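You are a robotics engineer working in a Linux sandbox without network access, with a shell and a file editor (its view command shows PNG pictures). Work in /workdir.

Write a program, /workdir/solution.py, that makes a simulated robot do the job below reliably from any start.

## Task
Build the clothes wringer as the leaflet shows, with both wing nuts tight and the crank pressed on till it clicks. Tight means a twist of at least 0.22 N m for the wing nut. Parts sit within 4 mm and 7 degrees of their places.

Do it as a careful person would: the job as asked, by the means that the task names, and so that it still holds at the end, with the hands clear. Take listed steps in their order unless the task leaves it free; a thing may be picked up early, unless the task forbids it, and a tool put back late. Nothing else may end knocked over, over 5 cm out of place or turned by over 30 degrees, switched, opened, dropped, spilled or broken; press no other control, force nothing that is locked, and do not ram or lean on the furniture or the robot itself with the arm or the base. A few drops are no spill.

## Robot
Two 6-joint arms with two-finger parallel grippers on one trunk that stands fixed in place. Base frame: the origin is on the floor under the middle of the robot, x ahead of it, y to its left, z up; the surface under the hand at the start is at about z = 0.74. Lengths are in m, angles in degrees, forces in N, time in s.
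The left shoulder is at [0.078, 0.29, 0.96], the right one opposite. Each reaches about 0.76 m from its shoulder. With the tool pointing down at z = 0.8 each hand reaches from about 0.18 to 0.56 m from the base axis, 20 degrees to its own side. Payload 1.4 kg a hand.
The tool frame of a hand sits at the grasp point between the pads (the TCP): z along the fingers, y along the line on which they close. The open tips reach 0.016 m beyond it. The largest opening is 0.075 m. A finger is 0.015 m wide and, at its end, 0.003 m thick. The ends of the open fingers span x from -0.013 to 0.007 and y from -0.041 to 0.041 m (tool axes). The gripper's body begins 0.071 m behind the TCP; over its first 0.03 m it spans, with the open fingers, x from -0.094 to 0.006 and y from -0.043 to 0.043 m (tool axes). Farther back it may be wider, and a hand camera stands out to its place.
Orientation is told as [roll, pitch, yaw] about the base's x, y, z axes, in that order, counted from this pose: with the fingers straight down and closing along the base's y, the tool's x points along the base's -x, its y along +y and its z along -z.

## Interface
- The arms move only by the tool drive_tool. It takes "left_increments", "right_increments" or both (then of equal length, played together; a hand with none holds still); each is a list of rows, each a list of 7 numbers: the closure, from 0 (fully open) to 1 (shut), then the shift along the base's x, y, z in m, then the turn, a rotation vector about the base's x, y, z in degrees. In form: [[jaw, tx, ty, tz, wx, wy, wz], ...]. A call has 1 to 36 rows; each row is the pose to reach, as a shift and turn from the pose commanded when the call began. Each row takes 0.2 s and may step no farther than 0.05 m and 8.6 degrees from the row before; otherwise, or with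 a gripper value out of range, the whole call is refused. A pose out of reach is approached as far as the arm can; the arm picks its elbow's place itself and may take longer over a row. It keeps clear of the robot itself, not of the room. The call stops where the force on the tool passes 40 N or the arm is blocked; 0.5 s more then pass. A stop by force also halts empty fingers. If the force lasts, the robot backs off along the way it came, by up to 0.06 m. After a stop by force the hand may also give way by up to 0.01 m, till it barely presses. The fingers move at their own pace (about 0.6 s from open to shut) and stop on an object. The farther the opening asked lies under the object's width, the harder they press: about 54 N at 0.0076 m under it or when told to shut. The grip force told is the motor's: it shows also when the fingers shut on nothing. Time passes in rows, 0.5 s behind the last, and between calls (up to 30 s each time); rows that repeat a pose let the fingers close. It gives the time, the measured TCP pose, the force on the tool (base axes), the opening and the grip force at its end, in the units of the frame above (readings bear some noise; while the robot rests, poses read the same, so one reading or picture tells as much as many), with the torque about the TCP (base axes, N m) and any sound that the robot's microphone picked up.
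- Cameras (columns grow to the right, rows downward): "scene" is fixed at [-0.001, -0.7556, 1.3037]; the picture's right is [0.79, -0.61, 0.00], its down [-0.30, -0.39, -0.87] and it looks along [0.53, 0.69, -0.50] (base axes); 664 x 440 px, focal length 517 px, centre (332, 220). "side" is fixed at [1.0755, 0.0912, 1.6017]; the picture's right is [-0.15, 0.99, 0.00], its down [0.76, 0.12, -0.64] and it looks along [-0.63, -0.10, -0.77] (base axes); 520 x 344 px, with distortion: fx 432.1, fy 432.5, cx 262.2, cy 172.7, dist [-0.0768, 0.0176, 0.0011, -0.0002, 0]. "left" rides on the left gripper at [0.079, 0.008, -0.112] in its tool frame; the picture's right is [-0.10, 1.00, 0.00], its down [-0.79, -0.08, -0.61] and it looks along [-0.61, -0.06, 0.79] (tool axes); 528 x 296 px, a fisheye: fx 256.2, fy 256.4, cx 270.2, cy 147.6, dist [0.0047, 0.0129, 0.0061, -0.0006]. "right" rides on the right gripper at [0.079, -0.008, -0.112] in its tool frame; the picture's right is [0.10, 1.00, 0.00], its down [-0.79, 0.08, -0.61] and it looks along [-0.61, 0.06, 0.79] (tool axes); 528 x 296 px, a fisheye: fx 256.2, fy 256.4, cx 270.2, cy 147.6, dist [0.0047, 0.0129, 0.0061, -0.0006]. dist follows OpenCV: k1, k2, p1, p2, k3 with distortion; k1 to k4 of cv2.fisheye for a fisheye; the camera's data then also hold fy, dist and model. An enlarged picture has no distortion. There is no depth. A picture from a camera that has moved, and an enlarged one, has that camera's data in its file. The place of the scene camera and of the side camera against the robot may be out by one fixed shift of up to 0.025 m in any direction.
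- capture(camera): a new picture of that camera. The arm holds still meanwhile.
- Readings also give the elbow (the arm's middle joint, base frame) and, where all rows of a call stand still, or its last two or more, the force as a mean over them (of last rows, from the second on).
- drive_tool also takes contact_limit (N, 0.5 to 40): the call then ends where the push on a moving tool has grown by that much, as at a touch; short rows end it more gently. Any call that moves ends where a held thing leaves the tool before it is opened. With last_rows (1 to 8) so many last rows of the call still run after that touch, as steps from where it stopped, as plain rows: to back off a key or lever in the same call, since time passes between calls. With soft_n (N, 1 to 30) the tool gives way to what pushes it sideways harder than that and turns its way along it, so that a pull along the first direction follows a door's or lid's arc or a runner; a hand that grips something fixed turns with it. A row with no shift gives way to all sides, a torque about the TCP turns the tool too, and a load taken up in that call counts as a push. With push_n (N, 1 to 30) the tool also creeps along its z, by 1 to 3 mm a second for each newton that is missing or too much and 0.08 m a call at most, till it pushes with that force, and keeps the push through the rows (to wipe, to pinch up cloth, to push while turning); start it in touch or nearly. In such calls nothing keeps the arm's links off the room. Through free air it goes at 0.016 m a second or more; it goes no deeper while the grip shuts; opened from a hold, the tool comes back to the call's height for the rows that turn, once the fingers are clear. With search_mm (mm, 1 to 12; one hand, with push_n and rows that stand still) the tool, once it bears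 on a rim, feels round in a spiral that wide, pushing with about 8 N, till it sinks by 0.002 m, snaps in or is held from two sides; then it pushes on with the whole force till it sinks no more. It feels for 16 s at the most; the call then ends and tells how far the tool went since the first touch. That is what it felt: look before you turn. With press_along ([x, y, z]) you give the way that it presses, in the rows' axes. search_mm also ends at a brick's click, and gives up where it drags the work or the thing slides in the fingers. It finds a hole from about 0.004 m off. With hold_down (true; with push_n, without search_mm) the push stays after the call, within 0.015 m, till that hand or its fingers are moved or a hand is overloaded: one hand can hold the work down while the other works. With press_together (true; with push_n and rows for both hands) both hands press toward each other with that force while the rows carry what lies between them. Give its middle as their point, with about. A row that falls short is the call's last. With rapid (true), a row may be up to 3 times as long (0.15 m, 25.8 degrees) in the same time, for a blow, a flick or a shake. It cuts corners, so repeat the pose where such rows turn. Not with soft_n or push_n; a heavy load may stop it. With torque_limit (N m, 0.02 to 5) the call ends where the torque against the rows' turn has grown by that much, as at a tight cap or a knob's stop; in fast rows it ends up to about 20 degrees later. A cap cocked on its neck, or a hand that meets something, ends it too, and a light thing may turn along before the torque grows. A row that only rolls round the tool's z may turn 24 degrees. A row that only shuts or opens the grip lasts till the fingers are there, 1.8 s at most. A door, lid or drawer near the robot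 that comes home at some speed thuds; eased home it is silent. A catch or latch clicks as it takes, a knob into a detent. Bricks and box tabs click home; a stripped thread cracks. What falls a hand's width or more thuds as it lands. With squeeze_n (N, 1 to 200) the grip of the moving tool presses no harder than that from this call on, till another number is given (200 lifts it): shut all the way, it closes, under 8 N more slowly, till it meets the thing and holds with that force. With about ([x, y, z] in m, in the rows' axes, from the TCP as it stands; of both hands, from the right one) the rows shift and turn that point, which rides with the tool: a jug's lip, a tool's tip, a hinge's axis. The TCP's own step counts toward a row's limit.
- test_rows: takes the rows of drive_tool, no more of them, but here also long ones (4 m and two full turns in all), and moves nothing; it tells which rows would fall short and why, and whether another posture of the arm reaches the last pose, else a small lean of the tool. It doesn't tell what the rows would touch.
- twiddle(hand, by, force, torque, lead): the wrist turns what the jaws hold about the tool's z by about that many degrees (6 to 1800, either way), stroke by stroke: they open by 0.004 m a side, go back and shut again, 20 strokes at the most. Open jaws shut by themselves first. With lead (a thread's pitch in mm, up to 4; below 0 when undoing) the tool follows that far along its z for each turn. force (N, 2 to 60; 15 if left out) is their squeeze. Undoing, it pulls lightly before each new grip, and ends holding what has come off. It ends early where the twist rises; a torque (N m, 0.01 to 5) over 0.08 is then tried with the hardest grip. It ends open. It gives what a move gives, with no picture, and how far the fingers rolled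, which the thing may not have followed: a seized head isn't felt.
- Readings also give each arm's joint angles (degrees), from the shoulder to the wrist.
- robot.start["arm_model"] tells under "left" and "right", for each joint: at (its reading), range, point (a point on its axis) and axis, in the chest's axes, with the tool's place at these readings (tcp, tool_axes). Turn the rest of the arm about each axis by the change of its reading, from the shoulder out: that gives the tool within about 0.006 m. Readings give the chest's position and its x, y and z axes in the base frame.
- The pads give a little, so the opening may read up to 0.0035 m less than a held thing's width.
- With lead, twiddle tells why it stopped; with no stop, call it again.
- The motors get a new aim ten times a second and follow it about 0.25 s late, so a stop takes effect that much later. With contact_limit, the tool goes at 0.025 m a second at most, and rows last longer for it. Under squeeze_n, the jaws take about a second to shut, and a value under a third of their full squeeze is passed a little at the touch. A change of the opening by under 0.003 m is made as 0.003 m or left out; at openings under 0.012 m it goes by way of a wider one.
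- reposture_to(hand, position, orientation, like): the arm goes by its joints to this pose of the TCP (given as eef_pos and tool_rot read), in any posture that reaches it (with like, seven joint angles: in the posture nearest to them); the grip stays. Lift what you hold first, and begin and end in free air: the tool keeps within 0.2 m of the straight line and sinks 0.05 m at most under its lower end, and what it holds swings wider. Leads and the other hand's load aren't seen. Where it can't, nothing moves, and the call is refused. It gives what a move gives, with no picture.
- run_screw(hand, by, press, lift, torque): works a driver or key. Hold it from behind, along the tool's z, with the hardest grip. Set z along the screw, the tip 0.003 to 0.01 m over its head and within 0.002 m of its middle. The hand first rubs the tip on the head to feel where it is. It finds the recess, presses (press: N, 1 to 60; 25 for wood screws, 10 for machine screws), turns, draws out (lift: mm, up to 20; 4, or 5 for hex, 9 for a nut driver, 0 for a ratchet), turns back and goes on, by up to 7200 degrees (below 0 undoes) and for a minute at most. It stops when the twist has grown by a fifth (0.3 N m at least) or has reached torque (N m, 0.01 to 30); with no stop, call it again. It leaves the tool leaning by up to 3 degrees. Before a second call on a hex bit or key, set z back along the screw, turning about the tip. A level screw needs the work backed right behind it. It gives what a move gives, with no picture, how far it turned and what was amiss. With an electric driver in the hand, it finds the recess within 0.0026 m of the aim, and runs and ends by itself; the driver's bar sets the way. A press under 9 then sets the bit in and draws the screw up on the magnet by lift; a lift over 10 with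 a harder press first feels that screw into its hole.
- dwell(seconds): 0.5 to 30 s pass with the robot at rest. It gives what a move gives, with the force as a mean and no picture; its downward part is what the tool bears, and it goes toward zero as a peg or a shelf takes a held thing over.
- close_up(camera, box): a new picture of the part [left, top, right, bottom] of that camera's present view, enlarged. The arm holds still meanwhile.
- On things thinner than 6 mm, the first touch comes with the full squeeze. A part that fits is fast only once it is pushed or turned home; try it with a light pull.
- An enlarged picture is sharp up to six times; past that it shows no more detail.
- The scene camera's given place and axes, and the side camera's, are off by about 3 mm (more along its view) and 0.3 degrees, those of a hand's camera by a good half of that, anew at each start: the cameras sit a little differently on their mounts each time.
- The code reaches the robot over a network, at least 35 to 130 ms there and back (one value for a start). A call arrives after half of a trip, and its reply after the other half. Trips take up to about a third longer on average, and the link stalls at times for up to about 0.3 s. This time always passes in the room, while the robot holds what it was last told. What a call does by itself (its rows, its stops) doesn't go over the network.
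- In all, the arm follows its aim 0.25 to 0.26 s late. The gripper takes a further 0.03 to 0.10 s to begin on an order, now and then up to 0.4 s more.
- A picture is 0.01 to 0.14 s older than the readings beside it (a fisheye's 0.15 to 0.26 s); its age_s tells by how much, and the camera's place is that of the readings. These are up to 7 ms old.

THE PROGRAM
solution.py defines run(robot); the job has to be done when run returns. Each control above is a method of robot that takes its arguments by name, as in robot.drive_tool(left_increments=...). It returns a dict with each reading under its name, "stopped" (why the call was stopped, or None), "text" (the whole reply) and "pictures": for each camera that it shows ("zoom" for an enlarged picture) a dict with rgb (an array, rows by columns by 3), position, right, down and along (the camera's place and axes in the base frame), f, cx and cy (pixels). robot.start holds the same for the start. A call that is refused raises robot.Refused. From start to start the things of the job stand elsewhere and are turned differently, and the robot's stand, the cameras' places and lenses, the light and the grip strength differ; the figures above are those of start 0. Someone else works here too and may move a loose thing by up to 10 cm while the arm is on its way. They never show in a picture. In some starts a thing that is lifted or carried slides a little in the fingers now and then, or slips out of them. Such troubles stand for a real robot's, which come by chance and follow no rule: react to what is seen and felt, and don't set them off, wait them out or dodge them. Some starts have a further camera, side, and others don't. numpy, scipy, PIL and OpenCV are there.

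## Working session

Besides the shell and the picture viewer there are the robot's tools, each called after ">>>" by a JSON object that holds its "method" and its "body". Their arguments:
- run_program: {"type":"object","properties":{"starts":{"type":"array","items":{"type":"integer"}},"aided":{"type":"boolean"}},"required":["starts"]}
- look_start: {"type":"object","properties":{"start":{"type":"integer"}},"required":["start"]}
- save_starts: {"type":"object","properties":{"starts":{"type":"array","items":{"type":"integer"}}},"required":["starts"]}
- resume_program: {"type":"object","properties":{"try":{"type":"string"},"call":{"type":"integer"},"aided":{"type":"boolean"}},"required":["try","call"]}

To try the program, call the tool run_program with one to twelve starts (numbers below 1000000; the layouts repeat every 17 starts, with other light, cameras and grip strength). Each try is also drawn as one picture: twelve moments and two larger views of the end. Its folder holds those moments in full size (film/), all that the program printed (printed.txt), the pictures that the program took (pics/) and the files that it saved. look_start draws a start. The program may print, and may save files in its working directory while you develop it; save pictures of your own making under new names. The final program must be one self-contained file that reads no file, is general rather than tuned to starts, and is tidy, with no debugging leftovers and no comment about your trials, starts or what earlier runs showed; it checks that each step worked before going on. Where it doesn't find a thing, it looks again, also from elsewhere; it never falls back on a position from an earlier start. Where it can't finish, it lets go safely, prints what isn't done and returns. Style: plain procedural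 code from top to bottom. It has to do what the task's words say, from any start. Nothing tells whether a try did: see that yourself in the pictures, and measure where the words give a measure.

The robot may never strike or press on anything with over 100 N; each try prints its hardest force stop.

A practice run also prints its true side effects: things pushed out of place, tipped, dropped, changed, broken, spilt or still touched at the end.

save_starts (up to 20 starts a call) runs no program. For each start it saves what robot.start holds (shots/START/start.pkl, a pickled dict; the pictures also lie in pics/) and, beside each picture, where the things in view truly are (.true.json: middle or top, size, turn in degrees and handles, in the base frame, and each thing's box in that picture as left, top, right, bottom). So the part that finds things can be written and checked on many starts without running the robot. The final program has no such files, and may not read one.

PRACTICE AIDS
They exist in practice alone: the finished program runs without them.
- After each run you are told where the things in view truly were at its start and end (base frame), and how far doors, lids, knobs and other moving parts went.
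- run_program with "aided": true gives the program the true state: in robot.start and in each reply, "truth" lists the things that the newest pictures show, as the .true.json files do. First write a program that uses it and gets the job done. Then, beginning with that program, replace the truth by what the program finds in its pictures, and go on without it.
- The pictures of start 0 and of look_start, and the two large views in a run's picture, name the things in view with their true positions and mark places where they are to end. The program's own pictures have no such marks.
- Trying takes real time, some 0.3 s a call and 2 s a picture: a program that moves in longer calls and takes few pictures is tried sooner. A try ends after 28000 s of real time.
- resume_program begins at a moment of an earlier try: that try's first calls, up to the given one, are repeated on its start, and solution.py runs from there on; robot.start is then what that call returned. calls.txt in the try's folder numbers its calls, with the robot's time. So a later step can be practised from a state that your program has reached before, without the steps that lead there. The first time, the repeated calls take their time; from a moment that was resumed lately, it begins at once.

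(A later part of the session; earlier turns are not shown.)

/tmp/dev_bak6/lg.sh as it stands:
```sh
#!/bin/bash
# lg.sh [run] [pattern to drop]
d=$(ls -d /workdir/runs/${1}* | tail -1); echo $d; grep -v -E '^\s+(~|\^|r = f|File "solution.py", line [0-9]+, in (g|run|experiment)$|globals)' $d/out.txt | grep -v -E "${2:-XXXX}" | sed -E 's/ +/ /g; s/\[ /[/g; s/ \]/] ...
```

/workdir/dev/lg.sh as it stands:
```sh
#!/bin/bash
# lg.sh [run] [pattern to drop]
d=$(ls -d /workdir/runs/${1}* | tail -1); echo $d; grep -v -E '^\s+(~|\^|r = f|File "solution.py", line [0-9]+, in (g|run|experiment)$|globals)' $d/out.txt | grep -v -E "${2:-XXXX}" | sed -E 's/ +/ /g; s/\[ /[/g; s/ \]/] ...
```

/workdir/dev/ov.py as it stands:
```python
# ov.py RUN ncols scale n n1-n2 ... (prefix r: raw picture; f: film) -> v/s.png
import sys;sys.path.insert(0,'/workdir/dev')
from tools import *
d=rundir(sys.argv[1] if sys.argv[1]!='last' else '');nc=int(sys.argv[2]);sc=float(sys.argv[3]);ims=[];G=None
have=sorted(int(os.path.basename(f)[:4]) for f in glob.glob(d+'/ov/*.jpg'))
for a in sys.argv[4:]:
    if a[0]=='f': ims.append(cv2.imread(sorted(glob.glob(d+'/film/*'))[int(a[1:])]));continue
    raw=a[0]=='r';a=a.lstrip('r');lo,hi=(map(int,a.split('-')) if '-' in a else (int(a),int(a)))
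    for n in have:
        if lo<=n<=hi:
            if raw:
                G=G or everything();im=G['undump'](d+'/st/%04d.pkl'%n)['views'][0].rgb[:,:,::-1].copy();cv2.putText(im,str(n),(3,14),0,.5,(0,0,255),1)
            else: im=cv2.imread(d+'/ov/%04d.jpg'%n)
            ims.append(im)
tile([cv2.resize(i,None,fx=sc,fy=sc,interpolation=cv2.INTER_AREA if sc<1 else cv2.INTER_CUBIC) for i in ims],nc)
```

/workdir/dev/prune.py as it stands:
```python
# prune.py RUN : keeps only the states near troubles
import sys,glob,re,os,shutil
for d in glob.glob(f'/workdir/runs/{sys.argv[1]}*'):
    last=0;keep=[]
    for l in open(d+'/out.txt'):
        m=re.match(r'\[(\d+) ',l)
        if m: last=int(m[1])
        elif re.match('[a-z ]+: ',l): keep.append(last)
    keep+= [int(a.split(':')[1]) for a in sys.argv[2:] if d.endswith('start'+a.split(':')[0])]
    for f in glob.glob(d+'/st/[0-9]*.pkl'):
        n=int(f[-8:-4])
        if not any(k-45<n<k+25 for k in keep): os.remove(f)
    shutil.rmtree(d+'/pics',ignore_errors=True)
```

>>> {"method": "run_program", "body": {"starts": [81,82,90,94,76,61,63,66,69,70,72,84]}}

```text
start 81: the program ran to its end; ended at 2256 s after 1227 calls; force stops 0; side effects: none; picture: runs/049_start81/film.png
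truly, at the start (base frame, m): wringer frame middle [0.505, -0.04, 0.843], turned -90.0 degrees; drip pan middle [0.505, -0.277, 0.759], turned 0.0 degrees; bottom bearing middle [0.263, 0.042, 0.754], turned -122.0 degrees; tall bearing middle [0.373, 0.106, 0.77], turned -90.0 degrees; pinned bearing middle [0.368, -0.024, 0.764], turned 178.0 degrees; coil spring middle [0.325, -0.008, 0.763], turned 46.0 degrees; feed board middle [0.445, 0.335, 0.761], turned 0.0 degrees; bottom bearing middle [0.373, -0.07, 0.758], turned -90.0 degrees; tall bearing middle [0.297, -0.135, 0.77], turned 123.0 degrees; pinned bearing middle [0.373, -0.128, 0.764], turned -90.0 degrees; coil spring middle [0.314, 0.037, 0.763], turned 51.0 degrees; feed board middle [0.445, -0.468, 0.761], turned 0.0 degrees; grey roller middle [0.443, 0.176, 0.77], turned -90.0 degrees; cream roller middle [0.445, 0.256, 0.77], turned -90.0 degrees; red bridge middle [0.445, -0.385, 0.762], turned 0.0 degrees; wing nut middle [0.315, 0.09, 0.755], turned 54.0 degrees
truly, at the end (base frame, m): wringer frame middle [0.505, -0.04, 0.843], turned -90.0 degrees; drip pan middle [0.504, -0.039, 0.764], turned 90.0 degrees; bottom bearing middle [0.505, -0.165, 0.82], turned 90.0 degrees; tall bearing middle [0.506, 0.085, 0.853], turned -90.0 degrees; pinned bearing middle [0.506, 0.085, 0.891], turned -90.0 degrees; coil spring middle [0.506, 0.086, 0.909], turned 92.0 degrees; feed board middle [0.448, -0.039, 0.843], turned -90.0 degrees; bottom bearing middle [0.506, 0.085, 0.82], turned -90.0 degrees; tall bearing middle [0.505, -0.165, 0.853], turned 90.0 degrees; pinned bearing middle [0.504, -0.165, 0.891], turned -90.0 degrees; coil spring middle [0.504, -0.165, 0.909], turned -10.0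 degrees; feed board middle [0.561, -0.039, 0.843], turned 90.0 degrees; grey roller middle [0.505, -0.051, 0.83], turned 0.0 degrees; cream roller middle [0.505, -0.039, 0.875], turned -180.0 degrees; red bridge middle [0.505, -0.039, 0.931], turned 90.0 degrees; wing nut middle [0.485, 0.085, 0.947], turned 177.0 degrees

start 82: the program ran to its end; ended at 1993 s after 1065 calls; force stops 0; side effects: none; picture: runs/049_start82/film.png
truly, at the start (base frame, m): wringer frame middle [0.455, 0.11, 0.843], turned -90.0 degrees; drip pan middle [0.455, -0.127, 0.759], turned 0.0 degrees; bottom bearing middle [0.335, 0.124, 0.758], turned -33.0 degrees; tall bearing middle [0.323, 0.256, 0.77], turned -90.0 degrees; pinned bearing middle [0.323, 0.198, 0.764], turned -90.0 degrees; coil spring middle [0.22, 0.187, 0.755], turned -111.0 degrees; feed board middle [0.395, 0.485, 0.761], turned 0.0 degrees; bottom bearing middle [0.257, 0.147, 0.758], turned -178.0 degrees; tall bearing middle [0.323, -0.036, 0.77], turned -90.0 degrees; pinned bearing middle [0.331, 0.048, 0.764], turned 117.0 degrees; coil spring middle [0.247, 0.098, 0.763], turned 131.0 degrees; feed board middle [0.395, -0.318, 0.761], turned 0.0 degrees; grey roller middle [0.393, 0.326, 0.77], turned -90.0 degrees; cream roller middle [0.395, 0.406, 0.77], turned -90.0 degrees; red bridge middle [0.395, -0.235, 0.762], turned 0.0 degrees; wing nut middle [0.274, 0.256, 0.756], turned 110.0 degrees
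truly, at the end (base frame, m): wringer frame middle [0.455, 0.11, 0.843], turned -90.0 degrees; drip pan middle [0.454, 0.109, 0.764], turned -89.0 degrees; bottom bearing middle [0.454, -0.015, 0.82], turned -90.0 degrees; tall bearing middle [0.455, -0.014, 0.853], turned -90.0 degrees; pinned bearing middle [0.455, -0.015, 0.891], turned 90.0 degrees; coil spring middle [0.455, -0.015, 0.909], turned 112.0 degrees; feed board middle [0.51, 0.109, 0.843], turned -90.0 degrees; bottom bearing middle [0.455, 0.236, 0.82], turned -90.0 degrees; tall bearing middle [0.454, 0.236, 0.853], turned -90.0 degrees; pinned bearing middle [0.455, 0.235, 0.891], turned 90.0 degrees; coil spring middle [0.455, 0.235, 0.909], turned -139.0 degrees; feed board middle [0.398, 0.109, 0.843], turned 90.0 degrees; grey roller middle [0.454, 0.099, 0.83], turned 0.0 degrees; cream roller middle [0.454, 0.112, 0.875], turned -180.0 degrees; red bridge middle [0.455, 0.11, 0.931], turned 90.0 degrees; wing nut middle [0.475, -0.015, 0.947], turned -10.0 degrees

start 90: the program ran to its end; ended at 2196 s after 1139 calls; force stops 0; side effects: none; picture: runs/049_start90/film.png
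truly, at the start (base frame, m): wringer frame middle [0.455, 0.01, 0.843], turned -90.0 degrees; drip pan middle [0.455, -0.227, 0.759], turned 0.0 degrees; bottom bearing middle [0.343, 0.033, 0.758], turned 13.0 degrees; tall bearing middle [0.323, 0.156, 0.77], turned -90.0 degrees; pinned bearing middle [0.3, 0.093, 0.764], turned -69.0 degrees; coil spring middle [0.291, -0.036, 0.763], turned 52.0 degrees; feed board middle [0.395, 0.385, 0.761], turned 0.0 degrees; bottom bearing middle [0.215, 0.046, 0.754], turned 21.0 degrees; tall bearing middle [0.347, -0.111, 0.77], turned -178.0 degrees; pinned bearing middle [0.227, -0.042, 0.761], turned 108.0 degrees; coil spring middle [0.301, 0.012, 0.763], turned -155.0 degrees; feed board middle [0.395, -0.418, 0.761], turned 0.0 degrees; grey roller middle [0.393, 0.226, 0.77], turned -90.0 degrees; cream roller middle [0.395, 0.306, 0.77], turned -90.0 degrees; red bridge middle [0.395, -0.335, 0.762], turned 0.0 degrees; wing nut middle [0.251, 0.147, 0.755], turned 172.0 degrees
truly, at the end (base frame, m): wringer frame middle [0.455, 0.01, 0.843], turned -90.0 degrees; drip pan middle [0.455, 0.011, 0.764], turned 90.0 degrees; bottom bearing middle [0.455, 0.135, 0.82], turned 90.0 degrees; tall bearing middle [0.455, -0.115, 0.853], turned -90.0 degrees; pinned bearing middle [0.455, 0.135, 0.891], turned -90.0 degrees; coil spring middle [0.455, -0.115, 0.909], turned -7.0 degrees; feed board middle [0.511, 0.009, 0.843], turned -90.0 degrees; bottom bearing middle [0.454, -0.115, 0.82], turned -90.0 degrees; tall bearing middle [0.455, 0.135, 0.853], turned -90.0 degrees; pinned bearing middle [0.455, -0.115, 0.891], turned -90.0 degrees; coil spring middle [0.455, 0.135, 0.909], turned -93.0 degrees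; feed board middle [0.398, 0.009, 0.843], turned 90.0 degrees; grey roller middle [0.454, -0.001, 0.83], turned 0.0 degrees; cream roller middle [0.454, 0.013, 0.875], turned -180.0 degrees; red bridge middle [0.455, 0.01, 0.931], turned 90.0 degrees; wing nut middle [0.475, -0.115, 0.947], turned -153.0 degrees

start 94: the program ran to its end; ended at 2285 s after 1210 calls; force stops 0; side effects: none; picture: runs/049_start94/film.png
truly, at the start (base frame, m): wringer frame middle [0.455, -0.04, 0.843], turned -90.0 degrees; drip pan middle [0.455, -0.277, 0.759], turned 0.0 degrees; bottom bearing middle [0.231, -0.035, 0.758], turned -66.0 degrees; tall bearing middle [0.323, 0.106, 0.77], turned -90.0 degrees; pinned bearing middle [0.323, 0.048, 0.764], turned -90.0 degrees; coil spring middle [0.205, 0.015, 0.748], turned -90.0 degrees; feed board middle [0.395, 0.335, 0.761], turned 0.0 degrees; bottom bearing middle [0.358, -0.071, 0.755], turned 0.0 degrees; tall bearing middle [0.323, -0.186, 0.77], turned -90.0 degrees; pinned bearing middle [0.351, -0.128, 0.761], turned 97.0 degrees; coil spring middle [0.245, -0.114, 0.763], turned -72.0 degrees; feed board middle [0.395, -0.468, 0.761], turned 0.0 degrees; grey roller middle [0.393, 0.176, 0.77], turned -90.0 degrees; cream roller middle [0.395, 0.256, 0.77], turned -90.0 degrees; red bridge middle [0.368, -0.377, 0.762], turned 3.0 degrees; wing nut middle [0.255, 0.108, 0.756], turned -54.0 degrees
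truly, at the end (base frame, m): wringer frame middle [0.455, -0.04, 0.843], turned -90.0 degrees; drip pan middle [0.455, -0.04, 0.764], turned 90.0 degrees; bottom bearing middle [0.455, 0.086, 0.82], turned 90.0 degrees; tall bearing middle [0.455, 0.086, 0.853], turned -90.0 degrees; pinned bearing middle [0.454, -0.165, 0.891], turned -90.0 degrees; coil spring middle [0.454, -0.165, 0.909], turned -65.0 degrees; feed board middle [0.398, -0.041, 0.843], turned -90.0 degrees; bottom bearing middle [0.454, -0.165, 0.82], turned -90.0 degrees; tall bearing middle [0.454, -0.165, 0.853], turned -90.0 degrees; pinned bearing middle [0.455, 0.086, 0.891], turned 90.0 degrees; coil spring middle [0.455, 0.086, 0.909], turned 2.0 degrees; feed board middle [0.51, -0.039, 0.843], turned 90.0 degrees; grey roller middle [0.455, -0.051, 0.83], turned 0.0 degrees; cream roller middle [0.454, -0.04, 0.875], turned -180.0 degrees; red bridge middle [0.455, -0.04, 0.931], turned 90.0 degrees; wing nut middle [0.475, -0.165, 0.947], turned -139.0 degrees

start 76: the program ran to its end; ended at 2213 s after 1179 calls; force stops 1, the hardest at 51 N; side effects: none; picture: runs/049_start76/film.png
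truly, at the start (base frame, m): wringer frame middle [0.555, 0.11, 0.843], turned -90.0 degrees; drip pan middle [0.558, -0.135, 0.759], turned -1.0 degrees; bottom bearing middle [0.423, 0.14, 0.758], turned -90.0 degrees; tall bearing middle [0.39, 0.249, 0.77], turned 96.0 degrees; pinned bearing middle [0.423, 0.198, 0.764], turned -90.0 degrees; coil spring middle [0.338, 0.054, 0.763], turned -120.0 degrees; feed board middle [0.495, 0.485, 0.761], turned 0.0 degrees; bottom bearing middle [0.423, 0.08, 0.758], turned -90.0 degrees; tall bearing middle [0.423, -0.036, 0.77], turned -90.0 degrees; pinned bearing middle [0.316, 0.155, 0.761], turned 111.0 degrees; coil spring middle [0.301, 0.092, 0.748], turned -87.0 degrees; feed board middle [0.493, -0.324, 0.761], turned -1.0 degrees; grey roller middle [0.493, 0.326, 0.77], turned -90.0 degrees; cream roller middle [0.495, 0.406, 0.77], turned -90.0 degrees; red bridge middle [0.495, -0.241, 0.762], turned -1.0 degrees; wing nut middle [0.323, 0.221, 0.748], turned 174.0 degrees
truly, at the end (base frame, m): wringer frame middle [0.555, 0.11, 0.843], turned -90.0 degrees; drip pan middle [0.554, 0.111, 0.764], turned 90.0 degrees; bottom bearing middle [0.556, -0.015, 0.82], turned -90.0 degrees; tall bearing middle [0.555, -0.015, 0.853], turned 90.0 degrees; pinned bearing middle [0.555, 0.236, 0.891], turned -90.0 degrees; coil spring middle [0.554, 0.236, 0.909], turned -23.0 degrees; feed board middle [0.611, 0.111, 0.843], turned -90.0 degrees; bottom bearing middle [0.555, 0.236, 0.82], turned -90.0 degrees; tall bearing middle [0.555, 0.236, 0.853], turned -90.0 degrees; pinned bearing middle [0.555, -0.014, 0.891], turned -90.0 degrees; coil spring middle [0.556, -0.014, 0.909], turned -67.0 degrees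; feed board middle [0.5, 0.11, 0.843], turned 90.0 degrees; grey roller middle [0.556, 0.099, 0.83], turned 0.0 degrees; cream roller middle [0.555, 0.11, 0.875], turned -180.0 degrees; red bridge middle [0.554, 0.111, 0.931], turned -90.0 degrees; wing nut middle [0.575, -0.015, 0.947], turned 137.0 degrees

start 61: the program ran to its end; ended at 2224 s after 1200 calls; force stops 0; side effects: none; picture: runs/049_start61/film.png
truly, at the start (base frame, m): wringer frame middle [0.505, 0.06, 0.843], turned -90.0 degrees; drip pan middle [0.505, -0.177, 0.759], turned 0.0 degrees; bottom bearing middle [0.38, 0.09, 0.758], turned -92.0 degrees; tall bearing middle [0.359, 0.203, 0.77], turned 135.0 degrees; pinned bearing middle [0.314, 0.025, 0.764], turned -118.0 degrees; coil spring middle [0.29, -0.023, 0.763], turned -60.0 degrees; feed board middle [0.445, 0.435, 0.761], turned 0.0 degrees; bottom bearing middle [0.283, 0.124, 0.757], turned -80.0 degrees; tall bearing middle [0.374, -0.086, 0.77], turned -92.0 degrees; pinned bearing middle [0.376, -0.028, 0.764], turned -92.0 degrees; coil spring middle [0.403, 0.007, 0.763], turned -94.0 degrees; feed board middle [0.445, -0.368, 0.761], turned 0.0 degrees; grey roller middle [0.443, 0.276, 0.77], turned -90.0 degrees; cream roller middle [0.445, 0.356, 0.77], turned -90.0 degrees; red bridge middle [0.445, -0.285, 0.762], turned 0.0 degrees; wing nut middle [0.314, 0.172, 0.758], turned -92.0 degrees
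truly, at the end (base frame, m): wringer frame middle [0.505, 0.06, 0.843], turned -90.0 degrees; drip pan middle [0.506, 0.06, 0.764], turned 91.0 degrees; bottom bearing middle [0.505, 0.186, 0.82], turned -90.0 degrees; tall bearing middle [0.505, -0.065, 0.853], turned 90.0 degrees; pinned bearing middle [0.505, -0.065, 0.891], turned -90.0 degrees; coil spring middle [0.504, 0.184, 0.909], turned 0.0 degrees; feed board middle [0.561, 0.059, 0.843], turned -90.0 degrees; bottom bearing middle [0.505, -0.065, 0.82], turned 90.0 degrees; tall bearing middle [0.505, 0.186, 0.853], turned -90.0 degrees; pinned bearing middle [0.504, 0.185, 0.891], turned -90.0 degrees; coil spring middle [0.506, -0.065, 0.909], turned -110.0 degrees; feed board middle [0.448, 0.059, 0.843], turned 90.0 degrees; grey roller middle [0.505, 0.049, 0.83], turned 0.0 degrees; cream roller middle [0.505, 0.06, 0.875], turned -180.0 degrees; red bridge middle [0.504, 0.061, 0.931], turned 90.0 degrees; wing nut middle [0.485, 0.185, 0.947], turned 1.0 degrees

start 63: the program ran to its end; ended at 1415 s after 772 calls; force stops 0; side effects: none; picture: runs/049_start63/film.png
truly, at the start (base frame, m): wringer frame middle [0.505, -0.04, 0.843], turned -90.0 degrees; drip pan middle [0.505, -0.277, 0.759], turned 0.0 degrees; bottom bearing middle [0.394, -0.035, 0.758], turned 18.0 degrees; tall bearing middle [0.392, 0.1, 0.77], turned -10.0 degrees; pinned bearing middle [0.373, 0.048, 0.764], turned -90.0 degrees; coil spring middle [0.264, 0.049, 0.755], turned 128.0 degrees; feed board middle [0.445, 0.335, 0.761], turned 0.0 degrees; bottom bearing middle [0.308, -0.035, 0.758], turned -87.0 degrees; tall bearing middle [0.373, -0.186, 0.77], turned -90.0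 degrees; pinned bearing middle [0.373, -0.128, 0.764], turned -90.0 degrees; coil spring middle [0.317, -0.096, 0.763], turned -33.0 degrees; feed board middle [0.445, -0.468, 0.761], turned 0.0 degrees; grey roller middle [0.443, 0.176, 0.77], turned -90.0 degrees; cream roller middle [0.445, 0.256, 0.77], turned -90.0 degrees; red bridge middle [0.445, -0.385, 0.762], turned 0.0 degrees; wing nut middle [0.328, 0.091, 0.756], turned -67.0 degrees
truly, at the end (base frame, m): wringer frame middle [0.505, -0.04, 0.843], turned -90.0 degrees; drip pan middle [0.504, -0.039, 0.764], turned 90.0 degrees; bottom bearing middle [0.505, -0.165, 0.82], turned -90.0 degrees; tall bearing middle [0.505, -0.164, 0.853], turned -90.0 degrees; pinned bearing middle [0.505, 0.085, 0.891], turned -90.0 degrees; coil spring middle [0.506, 0.085, 0.909], turned -128.0 degrees; feed board middle [0.445, 0.335, 0.761], turned 0.0 degrees; bottom bearing middle [0.505, 0.085, 0.82], turned 90.0 degrees; tall bearing middle [0.504, 0.085, 0.853], turned -90.0 degrees; pinned bearing middle [0.505, -0.165, 0.891], turned -89.0 degrees; coil spring middle [0.506, -0.165, 0.909], turned -142.0 degrees; feed board middle [0.445, -0.468, 0.761], turned 0.0 degrees; grey roller middle [0.506, -0.053, 0.83], turned 0.0 degrees; cream roller middle [0.505, -0.037, 0.875], turned -180.0 degrees; red bridge middle [0.505, -0.039, 0.931], turned 90.0 degrees; wing nut middle [0.329, 0.089, 0.755], turned -67.0 degrees

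start 66: the program ran to its end; ended at 2137 s after 1115 calls; force stops 0; side effects: none; picture: runs/049_start66/film.png
truly, at the start (base frame, m): wringer frame middle [0.505, -0.09, 0.843], turned -90.0 degrees; drip pan middle [0.505, -0.327, 0.759], turned 0.0 degrees; bottom bearing middle [0.373, -0.06, 0.758], turned -90.0 degrees; tall bearing middle [0.352, 0.061, 0.77], turned -173.0 degrees; pinned bearing middle [0.373, -0.002, 0.764], turned -90.0 degrees; coil spring middle [0.253, -0.024, 0.748], turned 88.0 degrees; feed board middle [0.445, 0.285, 0.761], turned 0.0 degrees; bottom bearing middle [0.342, -0.115, 0.758], turned -178.0 degrees; tall bearing middle [0.373, -0.236, 0.77], turned -90.0 degrees; pinned bearing middle [0.342, -0.179, 0.764], turned 14.0 degrees; coil spring middle [0.263, -0.116, 0.755], turned 68.0 degrees; feed board middle [0.445, -0.518, 0.761], turned 0.0 degrees; grey roller middle [0.443, 0.126, 0.77], turned -90.0 degrees; cream roller middle [0.445, 0.206, 0.77], turned -90.0 degrees; red bridge middle [0.445, -0.435, 0.762], turned 0.0 degrees; wing nut middle [0.304, 0.02, 0.758], turned -90.0 degrees
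truly, at the end (base frame, m): wringer frame middle [0.505, -0.09, 0.843], turned -90.0 degrees; drip pan middle [0.506, -0.091, 0.764], turned -90.0 degrees; bottom bearing middle [0.505, 0.036, 0.82], turned -90.0 degrees; tall bearing middle [0.504, 0.036, 0.853], turned 90.0 degrees; pinned bearing middle [0.505, 0.036, 0.891], turned -90.0 degrees; coil spring middle [0.505, -0.214, 0.909], turned 69.0 degrees; feed board middle [0.449, -0.091, 0.843], turned -90.0 degrees; bottom bearing middle [0.505, -0.215, 0.82], turned 90.0 degrees; tall bearing middle [0.505, -0.215, 0.853], turned -90.0 degrees; pinned bearing middle [0.505, -0.215, 0.891], turned 90.0 degrees; coil spring middle [0.505, 0.036, 0.909], turned 143.0 degrees; feed board middle [0.56, -0.089, 0.843], turned 90.0 degrees; grey roller middle [0.505, -0.101, 0.83], turned 0.0 degrees; cream roller middle [0.505, -0.088, 0.875], turned -180.0 degrees; red bridge middle [0.504, -0.089, 0.931], turned 90.0 degrees; wing nut middle [0.525, -0.215, 0.947], turned -156.0 degrees

start 69: the program ran to its end; ended at 2201 s after 1231 calls; force stops 0; side effects: none; picture: runs/049_start69/film.png
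truly, at the start (base frame, m): wringer frame middle [0.555, -0.04, 0.843], turned -90.0 degrees; drip pan middle [0.557, -0.278, 0.759], turned 0.0 degrees; bottom bearing middle [0.393, 0.053, 0.758], turned 102.0 degrees; tall bearing middle [0.423, 0.106, 0.77], turned -90.0 degrees; pinned bearing middle [0.314, -0.076, 0.76], turned 96.0 degrees; coil spring middle [0.307, -0.026, 0.748], turned -90.0 degrees; feed board middle [0.495, 0.335, 0.761], turned 0.0 degrees; bottom bearing middle [0.444, -0.073, 0.758], turned -48.0 degrees; tall bearing middle [0.446, -0.184, 0.77], turned -27.0 degrees; pinned bearing middle [0.423, -0.128, 0.764], turned -90.0 degrees; coil spring middle [0.378, -0.003, 0.763], turned 145.0 degrees; feed board middle [0.497, -0.469, 0.761], turned 0.0 degrees; grey roller middle [0.493, 0.176, 0.77], turned -90.0 degrees; cream roller middle [0.495, 0.256, 0.77], turned -90.0 degrees; red bridge middle [0.497, -0.386, 0.762], turned 0.0 degrees; wing nut middle [0.323, 0.066, 0.748], turned 46.0 degrees
truly, at the end (base frame, m): wringer frame middle [0.555, -0.04, 0.843], turned -90.0 degrees; drip pan middle [0.555, -0.039, 0.764], turned 90.0 degrees; bottom bearing middle [0.555, 0.086, 0.82], turned 90.0 degrees; tall bearing middle [0.555, 0.086, 0.853], turned -90.0 degrees; pinned bearing middle [0.555, -0.165, 0.891], turned 90.0 degrees; coil spring middle [0.556, -0.165, 0.909], turned 7.0 degrees; feed board middle [0.611, -0.041, 0.843], turned -90.0 degrees; bottom bearing middle [0.555, -0.165, 0.82], turned -90.0 degrees; tall bearing middle [0.555, -0.165, 0.853], turned -90.0 degrees; pinned bearing middle [0.555, 0.086, 0.891], turned -90.0 degrees; coil spring middle [0.555, 0.086, 0.909], turned -170.0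 degrees; feed board middle [0.5, -0.04, 0.843], turned 90.0 degrees; grey roller middle [0.555, -0.051, 0.83], turned 0.0 degrees; cream roller middle [0.555, -0.039, 0.875], turned -180.0 degrees; red bridge middle [0.555, -0.039, 0.931], turned 90.0 degrees; wing nut middle [0.575, -0.165, 0.947], turned 36.0 degrees

start 70: the program ran to its end; ended at 2620 s after 1349 calls; force stops 1, the hardest at 40 N; side effects: none; picture: runs/049_start70/film.png
truly, at the start (base frame, m): wringer frame middle [0.605, 0.06, 0.843], turned -90.0 degrees; drip pan middle [0.605, -0.177, 0.759], turned 0.0 degrees; bottom bearing middle [0.486, 0.042, 0.758], turned 123.0 degrees; tall bearing middle [0.492, 0.174, 0.77], turned 5.0 degrees; pinned bearing middle [0.383, -0.029, 0.764], turned 163.0 degrees; coil spring middle [0.385, 0.031, 0.763], turned 145.0 degrees; feed board middle [0.545, 0.435, 0.761], turned 0.0 degrees; bottom bearing middle [0.367, 0.08, 0.755], turned -157.0 degrees; tall bearing middle [0.473, -0.086, 0.77], turned -90.0 degrees; pinned bearing middle [0.473, -0.028, 0.764], turned -90.0 degrees; coil spring middle [0.427, 0.026, 0.763], turned 105.0 degrees; feed board middle [0.545, -0.368, 0.761], turned 0.0 degrees; grey roller middle [0.543, 0.276, 0.77], turned -90.0 degrees; cream roller middle [0.545, 0.356, 0.77], turned -90.0 degrees; red bridge middle [0.545, -0.285, 0.762], turned 0.0 degrees; wing nut middle [0.421, 0.163, 0.756], turned 138.0 degrees
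truly, at the end (base frame, m): wringer frame middle [0.605, 0.06, 0.843], turned -90.0 degrees; drip pan middle [0.603, 0.06, 0.764], turned 90.0 degrees; bottom bearing middle [0.605, -0.065, 0.82], turned 91.0 degrees; tall bearing middle [0.605, -0.064, 0.853], turned -90.0 degrees; pinned bearing middle [0.605, 0.186, 0.891], turned -90.0 degrees; coil spring middle [0.606, 0.186, 0.909], turned -143.0 degrees; feed board middle [0.661, 0.059, 0.843], turned -90.0 degrees; bottom bearing middle [0.605, 0.186, 0.82], turned -90.0 degrees; tall bearing middle [0.605, 0.186, 0.853], turned -90.0 degrees; pinned bearing middle [0.606, -0.065, 0.891], turned -90.0 degrees; coil spring middle [0.606, -0.064, 0.909], turned 69.0 degrees; feed board middle [0.549, 0.06, 0.843], turned 90.0 degrees; grey roller middle [0.605, 0.049, 0.83], turned 0.0 degrees; cream roller middle [0.605, 0.061, 0.875], turned -180.0 degrees; red bridge middle [0.605, 0.061, 0.931], turned 90.0 degrees; wing nut middle [0.626, -0.065, 0.947], turned 58.0 degrees

start 72: the program ran to its end; ended at 2361 s after 1278 calls; force stops 0; side effects: none; picture: runs/049_start72/film.png
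truly, at the start (base frame, m): wringer frame middle [0.555, -0.09, 0.843], turned -90.0 degrees; drip pan middle [0.555, -0.327, 0.759], turned 0.0 degrees; bottom bearing middle [0.323, -0.128, 0.756], turned -107.0 degrees; tall bearing middle [0.423, 0.056, 0.77], turned -90.0 degrees; pinned bearing middle [0.423, -0.002, 0.764], turned -90.0 degrees; coil spring middle [0.444, -0.052, 0.763], turned -12.0 degrees; feed board middle [0.495, 0.285, 0.761], turned 0.0 degrees; bottom bearing middle [0.371, -0.05, 0.758], turned 75.0 degrees; tall bearing middle [0.423, -0.236, 0.77], turned -90.0 degrees; pinned bearing middle [0.423, -0.178, 0.764], turned -90.0 degrees; coil spring middle [0.315, -0.054, 0.755], turned 22.0 degrees; feed board middle [0.495, -0.518, 0.761], turned 0.0 degrees; grey roller middle [0.493, 0.126, 0.77], turned -90.0 degrees; cream roller middle [0.495, 0.206, 0.77], turned -90.0 degrees; red bridge middle [0.495, -0.435, 0.762], turned 0.0 degrees; wing nut middle [0.354, 0.02, 0.758], turned -90.0 degrees
truly, at the end (base frame, m): wringer frame middle [0.555, -0.09, 0.843], turned -90.0 degrees; drip pan middle [0.554, -0.091, 0.764], turned 90.0 degrees; bottom bearing middle [0.555, -0.215, 0.82], turned -90.0 degrees; tall bearing middle [0.555, 0.036, 0.853], turned -90.0 degrees; pinned bearing middle [0.555, 0.035, 0.891], turned -90.0 degrees; coil spring middle [0.555, -0.214, 0.909], turned -23.0 degrees; feed board middle [0.498, -0.09, 0.843], turned -90.0 degrees; bottom bearing middle [0.555, 0.036, 0.82], turned 90.0 degrees; tall bearing middle [0.555, -0.214, 0.853], turned -90.0 degrees; pinned bearing middle [0.555, -0.214, 0.891], turned -90.0 degrees; coil spring middle [0.556, 0.036, 0.909], turned 112.0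 degrees; feed board middle [0.611, -0.089, 0.843], turned 90.0 degrees; grey roller middle [0.555, -0.101, 0.83], turned 180.0 degrees; cream roller middle [0.555, -0.089, 0.875], turned 180.0 degrees; red bridge middle [0.556, -0.091, 0.931], turned 90.0 degrees; wing nut middle [0.535, 0.035, 0.947], turned -9.0 degrees

start 84: the program ran to its end; ended at 2031 s after 1141 calls; force stops 0; side effects: none; picture: runs/049_start84/film.png
truly, at the start (base frame, m): wringer frame middle [0.555, 0.11, 0.843], turned -90.0 degrees; drip pan middle [0.556, -0.128, 0.759], turned -1.0 degrees; bottom bearing middle [0.315, 0.121, 0.75], turned -5.0 degrees; tall bearing middle [0.423, 0.256, 0.77], turned -90.0 degrees; pinned bearing middle [0.423, 0.198, 0.764], turned -90.0 degrees; coil spring middle [0.436, 0.162, 0.763], turned 179.0 degrees; feed board middle [0.495, 0.485, 0.761], turned 0.0 degrees; bottom bearing middle [0.423, 0.08, 0.758], turned -90.0 degrees; tall bearing middle [0.351, -0.004, 0.77], turned -109.0 degrees; pinned bearing middle [0.423, 0.022, 0.764], turned -90.0 degrees; coil spring middle [0.317, 0.159, 0.755], turned 97.0 degrees; feed board middle [0.491, -0.318, 0.761], turned -1.0 degrees; grey roller middle [0.493, 0.326, 0.77], turned -90.0 degrees; cream roller middle [0.495, 0.406, 0.77], turned -90.0 degrees; red bridge middle [0.493, -0.235, 0.762], turned -1.0 degrees; wing nut middle [0.354, 0.22, 0.758], turned -90.0 degrees
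truly, at the end (base frame, m): wringer frame middle [0.555, 0.11, 0.843], turned -90.0 degrees; drip pan middle [0.555, 0.109, 0.764], turned 90.0 degrees; bottom bearing middle [0.555, -0.015, 0.82], turned -90.0 degrees; tall bearing middle [0.555, -0.015, 0.853], turned -90.0 degrees; pinned bearing middle [0.555, 0.236, 0.891], turned -90.0 degrees; coil spring middle [0.556, 0.236, 0.909], turned -135.0 degrees; feed board middle [0.61, 0.109, 0.843], turned -90.0 degrees; bottom bearing middle [0.555, 0.236, 0.82], turned -90.0 degrees; tall bearing middle [0.555, 0.236, 0.853], turned -90.0 degrees; pinned bearing middle [0.555, -0.015, 0.891], turned -90.0 degrees; coil spring middle [0.555, -0.015, 0.909], turned 23.0 degrees; feed board middle [0.499, 0.11, 0.843], turned 90.0 degrees; grey roller middle [0.556, 0.099, 0.83], turned 0.0 degrees; cream roller middle [0.556, 0.109, 0.875], turned -180.0 degrees; red bridge middle [0.555, 0.111, 0.931], turned 90.0 degrees; wing nut middle [0.534, 0.235, 0.947], turned 5.0 degrees
```

```bash
cd /workdir; for d in runs/049_*; do echo "-- $d"; grep -E "^[a-zA-Z]|END|heard|STOPPED.*[4-9][0-9] N" $d/out.txt | cut -c1-170 | uniq -c; done
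```

```text
-- runs/049_start61
      2 wing nut: the wing nut is not where it was
      1 feed board: the right arm was stopped: a pose was out of reach
      1 [1191 2206s] SOUND heard: snap
      1 The wringer is built.
      1 [1200 2224s] END wall 5409 cpu 677
-- runs/049_start63
      1 wing nut: the wing nut is not where it was
      7 wing nut: no grip on the wing nut is in reach
      1 Giving up: the wing nut could not be fitted
      1 Not done: wing nut, feed board, feed board, crank
      1 [772 1415s] END wall 3617 cpu 511
-- runs/049_start66
      1 pinned bearing: the pinned bearing is not where it was
      1 spring: the spring was missed by the fingers, which shut to 0 mm
      1 feed board: the right arm was stopped: a pose was out of reach
      1 [1106 2117s] SOUND heard: snap
      1 The wringer is built.
      1 [1115 2137s] END wall 5123 cpu 633
-- runs/049_start69
      1 pinned bearing: the pinned bearing is not where it was
      1 [1222 2182s] SOUND heard: snap
      1 The wringer is built.
      1 [1231 2201s] END wall 5458 cpu 663
-- runs/049_start70
      1 [57 128s] STOPPED stopped in row 1 (right hand): the force on the tool passed its limit at 40 N (the readings are from after the stop); the commanded pose is now the meas
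      1 bottom bearing: the bottom bearing is not where it was
      2 wing nut: the wing nut is not where it was
      1 [1341 2601s] SOUND heard: snap
      1 The wringer is built.
      1 [1349 2620s] END wall 6302 cpu 740
-- runs/049_start72
      1 grey roller: the left arm was stopped: stopped in row 5 (left hand): the held thing left the tool; the commanded pose is now the measured one
      1 grey roller: the grey roller has slipped out of the fingers
      1 feed board: the left arm was stopped: stopped in row 4 (left hand): the held thing left the tool; the commanded pose is now the measured one
      1 feed board: the feed board has slipped out of the fingers
      1 feed board: the right arm was stopped: a pose was out of reach
      1 crank: the crank sits amiss
      1 crank: the right arm fell short of its goal
      1 [1269 2342s] SOUND heard: snap
      1 The wringer is built.
      1 [1278 2361s] END wall 5882 cpu 729
-- runs/049_start76
      1 pinned bearing: the pinned bearing is not where it was
      1 [715 1344s] STOPPED stopped in row 2 (left hand): the force on the tool passed its limit at 51 N (the readings are from after the stop); the commanded pose is now the mea
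      1 wing nut: the left arm was stopped: stopped in row 2 (left hand): the force on the tool passed its limit at 51 N (the readings are from after the stop); the commanded pos
      1 wing nut: the wing nut has slipped out of the fingers
      1 feed board: the feed board has shifted in the fingers
      1 feed board: the left arm was stopped: a pose was out of reach
      1 [1171 2195s] SOUND heard: snap
      1 The wringer is built.
      1 [1179 2213s] END wall 5365 cpu 668
-- runs/049_start81
      1 bottom bearing: the bottom bearing is not where it was
      1 wing nut: the wing nut is not seen in the hand
      1 feed board: the right arm was stopped: stopped in row 6 (right hand): the held thing left the tool; the commanded pose is now the measured one
      1 feed board: the feed board has slipped out of the fingers
      1 feed board: the feed board is not seen in the hand
      1 [1218 2237s] SOUND heard: snap
      1 The wringer is built.
      1 [1227 2256s] END wall 5414 cpu 697
-- runs/049_start82
      1 pinned bearing: the pinned bearing is not where it was
      1 [1057 1976s] SOUND heard: snap
      1 The wringer is built.
      1 [1065 1993s] END wall 4928 cpu 637
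-- runs/049_start84
      1 feed board: the feed board is not where it was
      1 [1133 2014s] SOUND heard: snap
      1 The wringer is built.
      1 [1141 2031s] END wall 5070 cpu 636
-- runs/049_start90
      1 wing nut: the wing nut is not where it was
      1 wing nut: the wing nut is not seen in the hand
      1 [1130 2177s] SOUND heard: snap
      1 The wringer is built.
      1 [1139 2196s] END wall 5217 cpu 684
-- runs/049_start94
      1 bottom bearing: the bottom bearing was missed by the fingers, which shut to 0 mm
      1 spring: the spring is not where it was
      1 wing nut: the wing nut is not seen in the hand
      1 [1201 2265s] SOUND heard: snap
      1 The wringer is built.
      1 [1210 2285s] END wall 5482 cpu 723
```

```bash
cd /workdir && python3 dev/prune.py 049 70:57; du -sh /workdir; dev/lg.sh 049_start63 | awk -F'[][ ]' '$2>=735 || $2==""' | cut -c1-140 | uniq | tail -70
```

```text
2.9G	/workdir
/workdir/runs/049_start63
wing nut: the wing nut is not where it was
[735 1357s] RECOVER
[739 1362s] fit l frame 0.75 n63 x0 e21 [-0.4 -0.4 0.7] [0.1 0.3 0.1]
[739 1362s] SEARCH wing nut
[742 1368s] fit r frame 0.81 n213 x1 e83 [-1.4 -1.2 2.5] [-0.2 -0.6 0.]
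[744 1371s] fit r frame 0.80 n63 x1 e24 [0.6 1.1 1.2] [0.1 -0.1 0.]
wing nut: no grip on the wing nut is in reach
[744 1371s] RECOVER
[748 1382s] fit l frame 0.68 n85 x1 e22 [0.6 0.8 0.9] [0.1 0.3 0.2]
wing nut: no grip on the wing nut is in reach
[748 1382s] RECOVER
[752 1386s] fit l frame 0.67 n87 x1 e21 [-0. 0.4 -0.9] [0. 0.2 0.]
wing nut: no grip on the wing nut is in reach
[752 1386s] RECOVER
[756 1391s] fit l frame 0.66 n87 x1 e21 [0.2 0.7 -0.6] [0. 0.2 -0.]
wing nut: no grip on the wing nut is in reach
[756 1391s] RECOVER
[760 1396s] fit l frame 0.68 n86 x1 e22 [0.6 -0.2 -0.2] [0.1 0.2 0.1]
wing nut: no grip on the wing nut is in reach
[760 1396s] RECOVER
[764 1400s] fit l frame 0.68 n86 x1 e22 [0.7 0.2 -0.4] [0.1 0.3 0.2]
wing nut: no grip on the wing nut is in reach
[764 1400s] RECOVER
[768 1405s] fit l frame 0.69 n86 x0 e23 [0.3 -0.2 -0.3] [0.1 0.3 0.1]
wing nut: no grip on the wing nut is in reach
Giving up: the wing nut could not be fitted
Not done: wing nut, feed board, feed board, crank
[772 1415s] END wall 3617 cpu 511
```

```bash
cd /workdir && dev/lg.sh 049_start63 | awk -F'[][ ]' '$2>=690 && $2<=736' | grep -v swing | cut -c1-140 | tail -30; ls runs/049_start63/ov | tail -22 | tr '\n' ' '; python3 dev/ov.py 049_start63 4 0.75 725-744; cat src/70_survey.py
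```

```text
[712 1312s] fit l wing nut 0.72 n101 x0 e30 [-0.4 0.5 -0.1] [-0.1 -0.3 0.6]
[712 1312s] fit l wing nut 0.72 n101 x0 e30 [-0.4 0.5 -0.1] [-0.1 -0.3 0.6]
[712 1312s] fit l frame 0.75 n75 x0 e25 [-0.5 0.1 0.4] [-0. 0. 0.4]
[712 1312s] STROKE [-20.7 126. 197.1] -81 [-1. 3. 0.3] [0.2 -0.3 -0.] 11
[717 1323s] fit l wing nut 0.35 n106 x5 e-9 [0.1 -0.3 -0.4] [-0.2 0.1 -20.]
[717 1323s] fit l wing nut 0.34 n99 x10 e-11 [-0.3 1.4 -0.7] [-0.4 -0.2 -28.6]
[717 1323s] fit l wing nut 0.72 n75 x9 e19 [1.9 -2.9 0.] [0.2 0.2 27.5]
[717 1323s] fit l wing nut 0.72 n75 x2 e22 [1.8 -0.3 0.1] [0.1 0.2 -2.6]
[717 1323s] fit l wing nut 0.61 n92 x9 e15 [0.7 2.3 -0.1] [0.1 0.1 -29.2]
[717 1323s] fit l wing nut 0.35 n108 x2 e-8 [0.3 -1.5 -0.4] [0.1 -0. 9.1]
[717 1323s] fit l wing nut 0.72 n75 x2 e22 [1.8 -0.3 0.1] [0.1 0.2 -2.6]
[717 1323s] fit l wing nut 0.72 n75 x2 e22 [1.8 -0.3 0.1] [0.1 0.2 -2.6]
[717 1323s] fit l frame 0.80 n88 x0 e33 [-0.5 0.1 -0.2] [0.1 0. 0.4]
[717 1323s] STROKE [-20.7 125.9 196.8] -172 [-0.8 4. 0.3] [-0. -0.1 0.] 14
[719 1329s] STOPPED stopped in row 8 (left hand): the torque grew by the amount asked; the commanded pose is now the measured one
[723 1333s] STOPPED stopped in row 6 (left hand): the torque grew by the amount asked; the commanded pose is now the measured one
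[726 1336s] fit l wing nut 0.44 n154 x74 e-22 [-1.4 12.7 -11.8] [-0.4 -0.3 -6.7]
[726 1336s] fit l wing nut 0.31 n144 x18 e-22 [7.8 2.3 5.3] [-0.2 0. -15.9]
[726 1336s] fit l wing nut 0.44 n145 x80 e-23 [-17.7 0.6 11.5] [-0.2 0.2 26.7]
[726 1336s] fit l wing nut 0.73 n104 x7 e30 [-3. -1.9 0.2] [0.1 -0.6 25.9]
[726 1336s] fit l wing nut 0.73 n104 x1 e32 [0.2 0.5 0.2] [0.2 -0.5 -4.1]
[726 1336s] fit l wing nut 0.73 n104 x12 e28 [1.5 2.1 0.2] [0.4 -0.4 -34.1]
[726 1336s] fit l wing nut 0.73 n104 x1 e32 [0.2 0.5 0.2] [0.2 -0.5 -4.1]
[726 1336s] fit l wing nut 0.73 n104 x1 e32 [0.2 0.5 0.2] [0.2 -0.5 -4.1]
[726 1336s] fit l frame 0.69 n173 x4 e46 [-0.6 2.5 -1.] [0.1 0.1 0.3]
[728 1341s] == CK wing nut wall 3516 cpu 491
[730 1348s] TAKE r wing nut [-216.3 2.1 10.7] w11 tilt7 yaw-8 [-0.2 10.6 5.5]
[734 1354s] fit r wing nut 0.39 n111 x11 e-8 [-10. 7.3 5.7] [0.6 3.5 -0.6]
[734 1354s] fit r wing nut 0.31 n92 x4 e-12 BOLD [-10. 7.5 5.3] [3.8 4.3 -0.4]
[735 1357s] RECOVER
0663.jpg 0668.jpg 0673.jpg 0678.jpg 0683.jpg 0689.jpg 0696.jpg 0702.jpg 0707.jpg 0712.jpg 0717.jpg 0726.jpg 0734.jpg 0739.jpg 0742.jpg 0744.jpg 0748.jpg 0752.jpg 0756.jpg 0760.jpg 0764.jpg 0768.jpg 

def frame_in(view, yaws):
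    """The best pose and score of the frame in a view of the whole table."""
    places = candidates(view, 'frame', turned([UPRIGHT], *yaws), cell.table, (0.25, -0.36), (0.85, 0.36))
    fits = [refine([view], [(FRAME, place)], apply(place, FRAME.centre), spread_of(0.015, (0.3, 0.3, 4)), (6, 4, 3))
            for place in places]
    return max(((fit.motion @ place, fit.score) for fit, place in zip(fits, places)), key=lambda entry: entry[1])


def in_frame(*point):
    return apply(cell.frame.pose, point)


def sight_frame(arm, bearing, leans=(50, 60, 40)):
    """Measures the frame, and with it the arm, from a good way off."""
    middle = in_frame(0, 0.04 * arm.side, 0.09)
    bearings = 180 - arm.side * (bearing + np.array([0, -15, 15, -30]))
    return look_from(arm, middle, 0.36, directions(leans, bearings)) and observe(snap(arm, middle, 0.17), cell.frame, 25)


def find_frame():
    """Finds the frame roughly with a fixed camera, then exactly with both hands' cameras."""
    cell.frame = make_thing('frame', np.eye(4))
    cameras = [name for name in ('scene', 'side') if name in cell.robot.start['pictures']]
    for camera, yaws in [('scene', (-18, 19, 6))] + [(name, (-90, 90, 6)) for name in cameras]:
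        height, width = cell.robot.start['pictures'][camera]['rgb'].shape[:2]
        view = make_view(cell.robot.close_up(camera=camera, box=[0, 0, width, height])['pictures']['zoom'])
        place, score = frame_in(view, yaws)
        if score > 0.5:
            put_frame(place, 0.025)
            cell.things = [cell.frame]
        for arm in cell.arms:
            park(arm)
        if score > 0.5 and all([calibrate(arm) for arm in cell.arms]):
            cell.fixtures.append((LEAFLET, cell.frame.pose))
            return
    raise RuntimeError('the frame was not found')


def regain_frame():
    """Measures the frame from afar, and finds it anew if it has been moved."""
    for arm in sorted(cell.arms, key=lambda arm: len(held_by(arm))):
        for bearing in (30, 0):
            if look_from(arm, in_frame(0, 0, 0.09), 0.42, directions((45, 55, 35), 180 - arm.side * (bearing + np.array([0, -15, 15])))):
                view = snap(arm, in_frame(0, 0, 0.09), 0.24)
                if observe(view, cell.frame, 7):
                    return
                place, score = frame_in(view, (yaw_of(cell.frame.pose) - 24, yaw_of(cell.frame.pose) + 25, 6))
                believed = cell.frame.pose
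                put_frame(place, 6 * MM)
                if observe(view, cell.frame, 8):
                    return
                cell.frame.pose = believed
        park(arm)
    raise RuntimeError('the frame was not found again')


def put_frame(place, doubt):
    cell.frame.pose = pose((*place[:2, 3], cell.table), rot(Z, yaw_of(place)))
    set_doubt(FRAME_ERRORS, spread_of((doubt, doubt, doubt / 8), (0.05, 0.05, 1)))


def yaw_of(place):
    return np.degrees(np.arctan2(place[1, 0], place[0, 0]))


def calibrate(arm):
    set_jaws(arm, OPENING)
    find_fingers(arm)
    seen = sum(sight_frame(arm, bearing) for bearing in (50, 5))
    park(arm)
    return seen > 0


def views_of(arm, point, distance, radius, leans, bearing):
    """A list with one view of a point from above, or an empty one if the camera can't get there."""
    if not look_from(arm, point, distance, directions(leans, 180 - arm.side * (bearing + np.array([0, -20, 20, -45, 45, 80])))):
        return []
    view = snap(arm, point, radius)
    observe(view, cell.frame, 8)
    return [view]


def survey():
    """Finds the loose parts, which are laid out beside the frame and before it."""
    beside, before = [], []
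    for arm in cell.arms:
        beside.append(views_of(arm, in_frame(-0.08, 0.31 * arm.side, 0.02), 0.47, 0.25, (35, 45, 25), 10)
                      + views_of(arm, in_frame(-0.17, 0.29 * arm.side, 0.02), 0.34, 0.17, (20, 30, 10), -10))
        before += views_of(arm, in_frame(-0.17, 0.12 * arm.side, 0.02), 0.3, 0.115, (20, 30, 10), 30)
        before += views_of(arm, in_frame(-0.17, 0, 0.02), 0.3, 0.115, (30, 20, 40), 50)
        park(arm)
    for view in sum(beside, before):
        update_view(view)
    find_large_parts([(in_frame(-0.165, 0, 0), before)], ['parts board'], 0.06)
    for board in cell.things[1:]:
        board.pose = resting(board.kind, rot(Z, yaw_of(board.pose)), middle_of(board), cell.table)
    find_large_parts([(in_frame(-0.07, 0.32 * arm.side, 0), views) for arm, views in zip(cell.arms, beside)], LARGE_PARTS, 0.17)
    find_small_parts(before, SMALL_PARTS)
    for kind in SMALL_PARTS + LARGE_PARTS:
        search(kind)


def forget_gone(views):
    """Forgets the loose parts that the views should show but don't."""
    for thing in held_by(None):
        if thing.kind in SMALL_PARTS + LARGE_PARTS:
            others = bodies_of(other for other in cell.things if other is not thing)
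            middle = apply(thing.pose, thing.model.centre)
            showing = [view for view in views if in_picture(view, project(view, middle), 60)
                       and view.f * thing.model.size / np.linalg.norm(middle - view.pose[:3, 3]) > 28
                       and not screened(others + view.screens, view.pose[:3, 3], middle[None])[0]]
            if len(showing) > 1 and not any(weigh([view], thing.kind, thing.pose, others, False).sightings for view in showing):
                forget(thing)


def forget(thing):
    cell.last_seen[thing.kind] = middle_of(thing)
    cell.things = [other for other in cell.things if other is not thing]
    cell.subject = None


def search(kind):
    """Looks for a lacking kind of part over all the table in reach, from where it was last seen outward."""
    distance, radius, step = (0.3, 0.125, 0.15) if kind in SMALL_PARTS else (0.42, 0.23, 0.27)
    near = np.r_[cell.last_seen.get(kind, in_frame(-0.17, 0, 0))[:2], cell.table + 0.02]
    spots = block(np.arange(0.19 + step / 2, 0.72, step), np.arange(-0.54, 0.6, step), near[2:])
    for spot in [near, *spots[np.argsort(np.linalg.norm(spots - near, axis=1))]]:
        if not lacking(kind):
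            break
        arm = min(cell.arms, key=lambda arm: np.linalg.norm(arm.foot - spot) + len(held_by(arm)))
        park(other_arm(arm))
        views = views_of(arm, spot, distance, radius, (20, 30, 10, 45), -10) + views_of(arm, spot, distance, radius, (35, 45, 25), 50)
        forget_gone(views)
        if kind in SMALL_PARTS:
            for toppled in (False, True):
                find_small_parts(views, SMALL_PARTS, toppled)
        else:
            find_large_parts([(spot, views)], LARGE_PARTS, 0.17, True)
```

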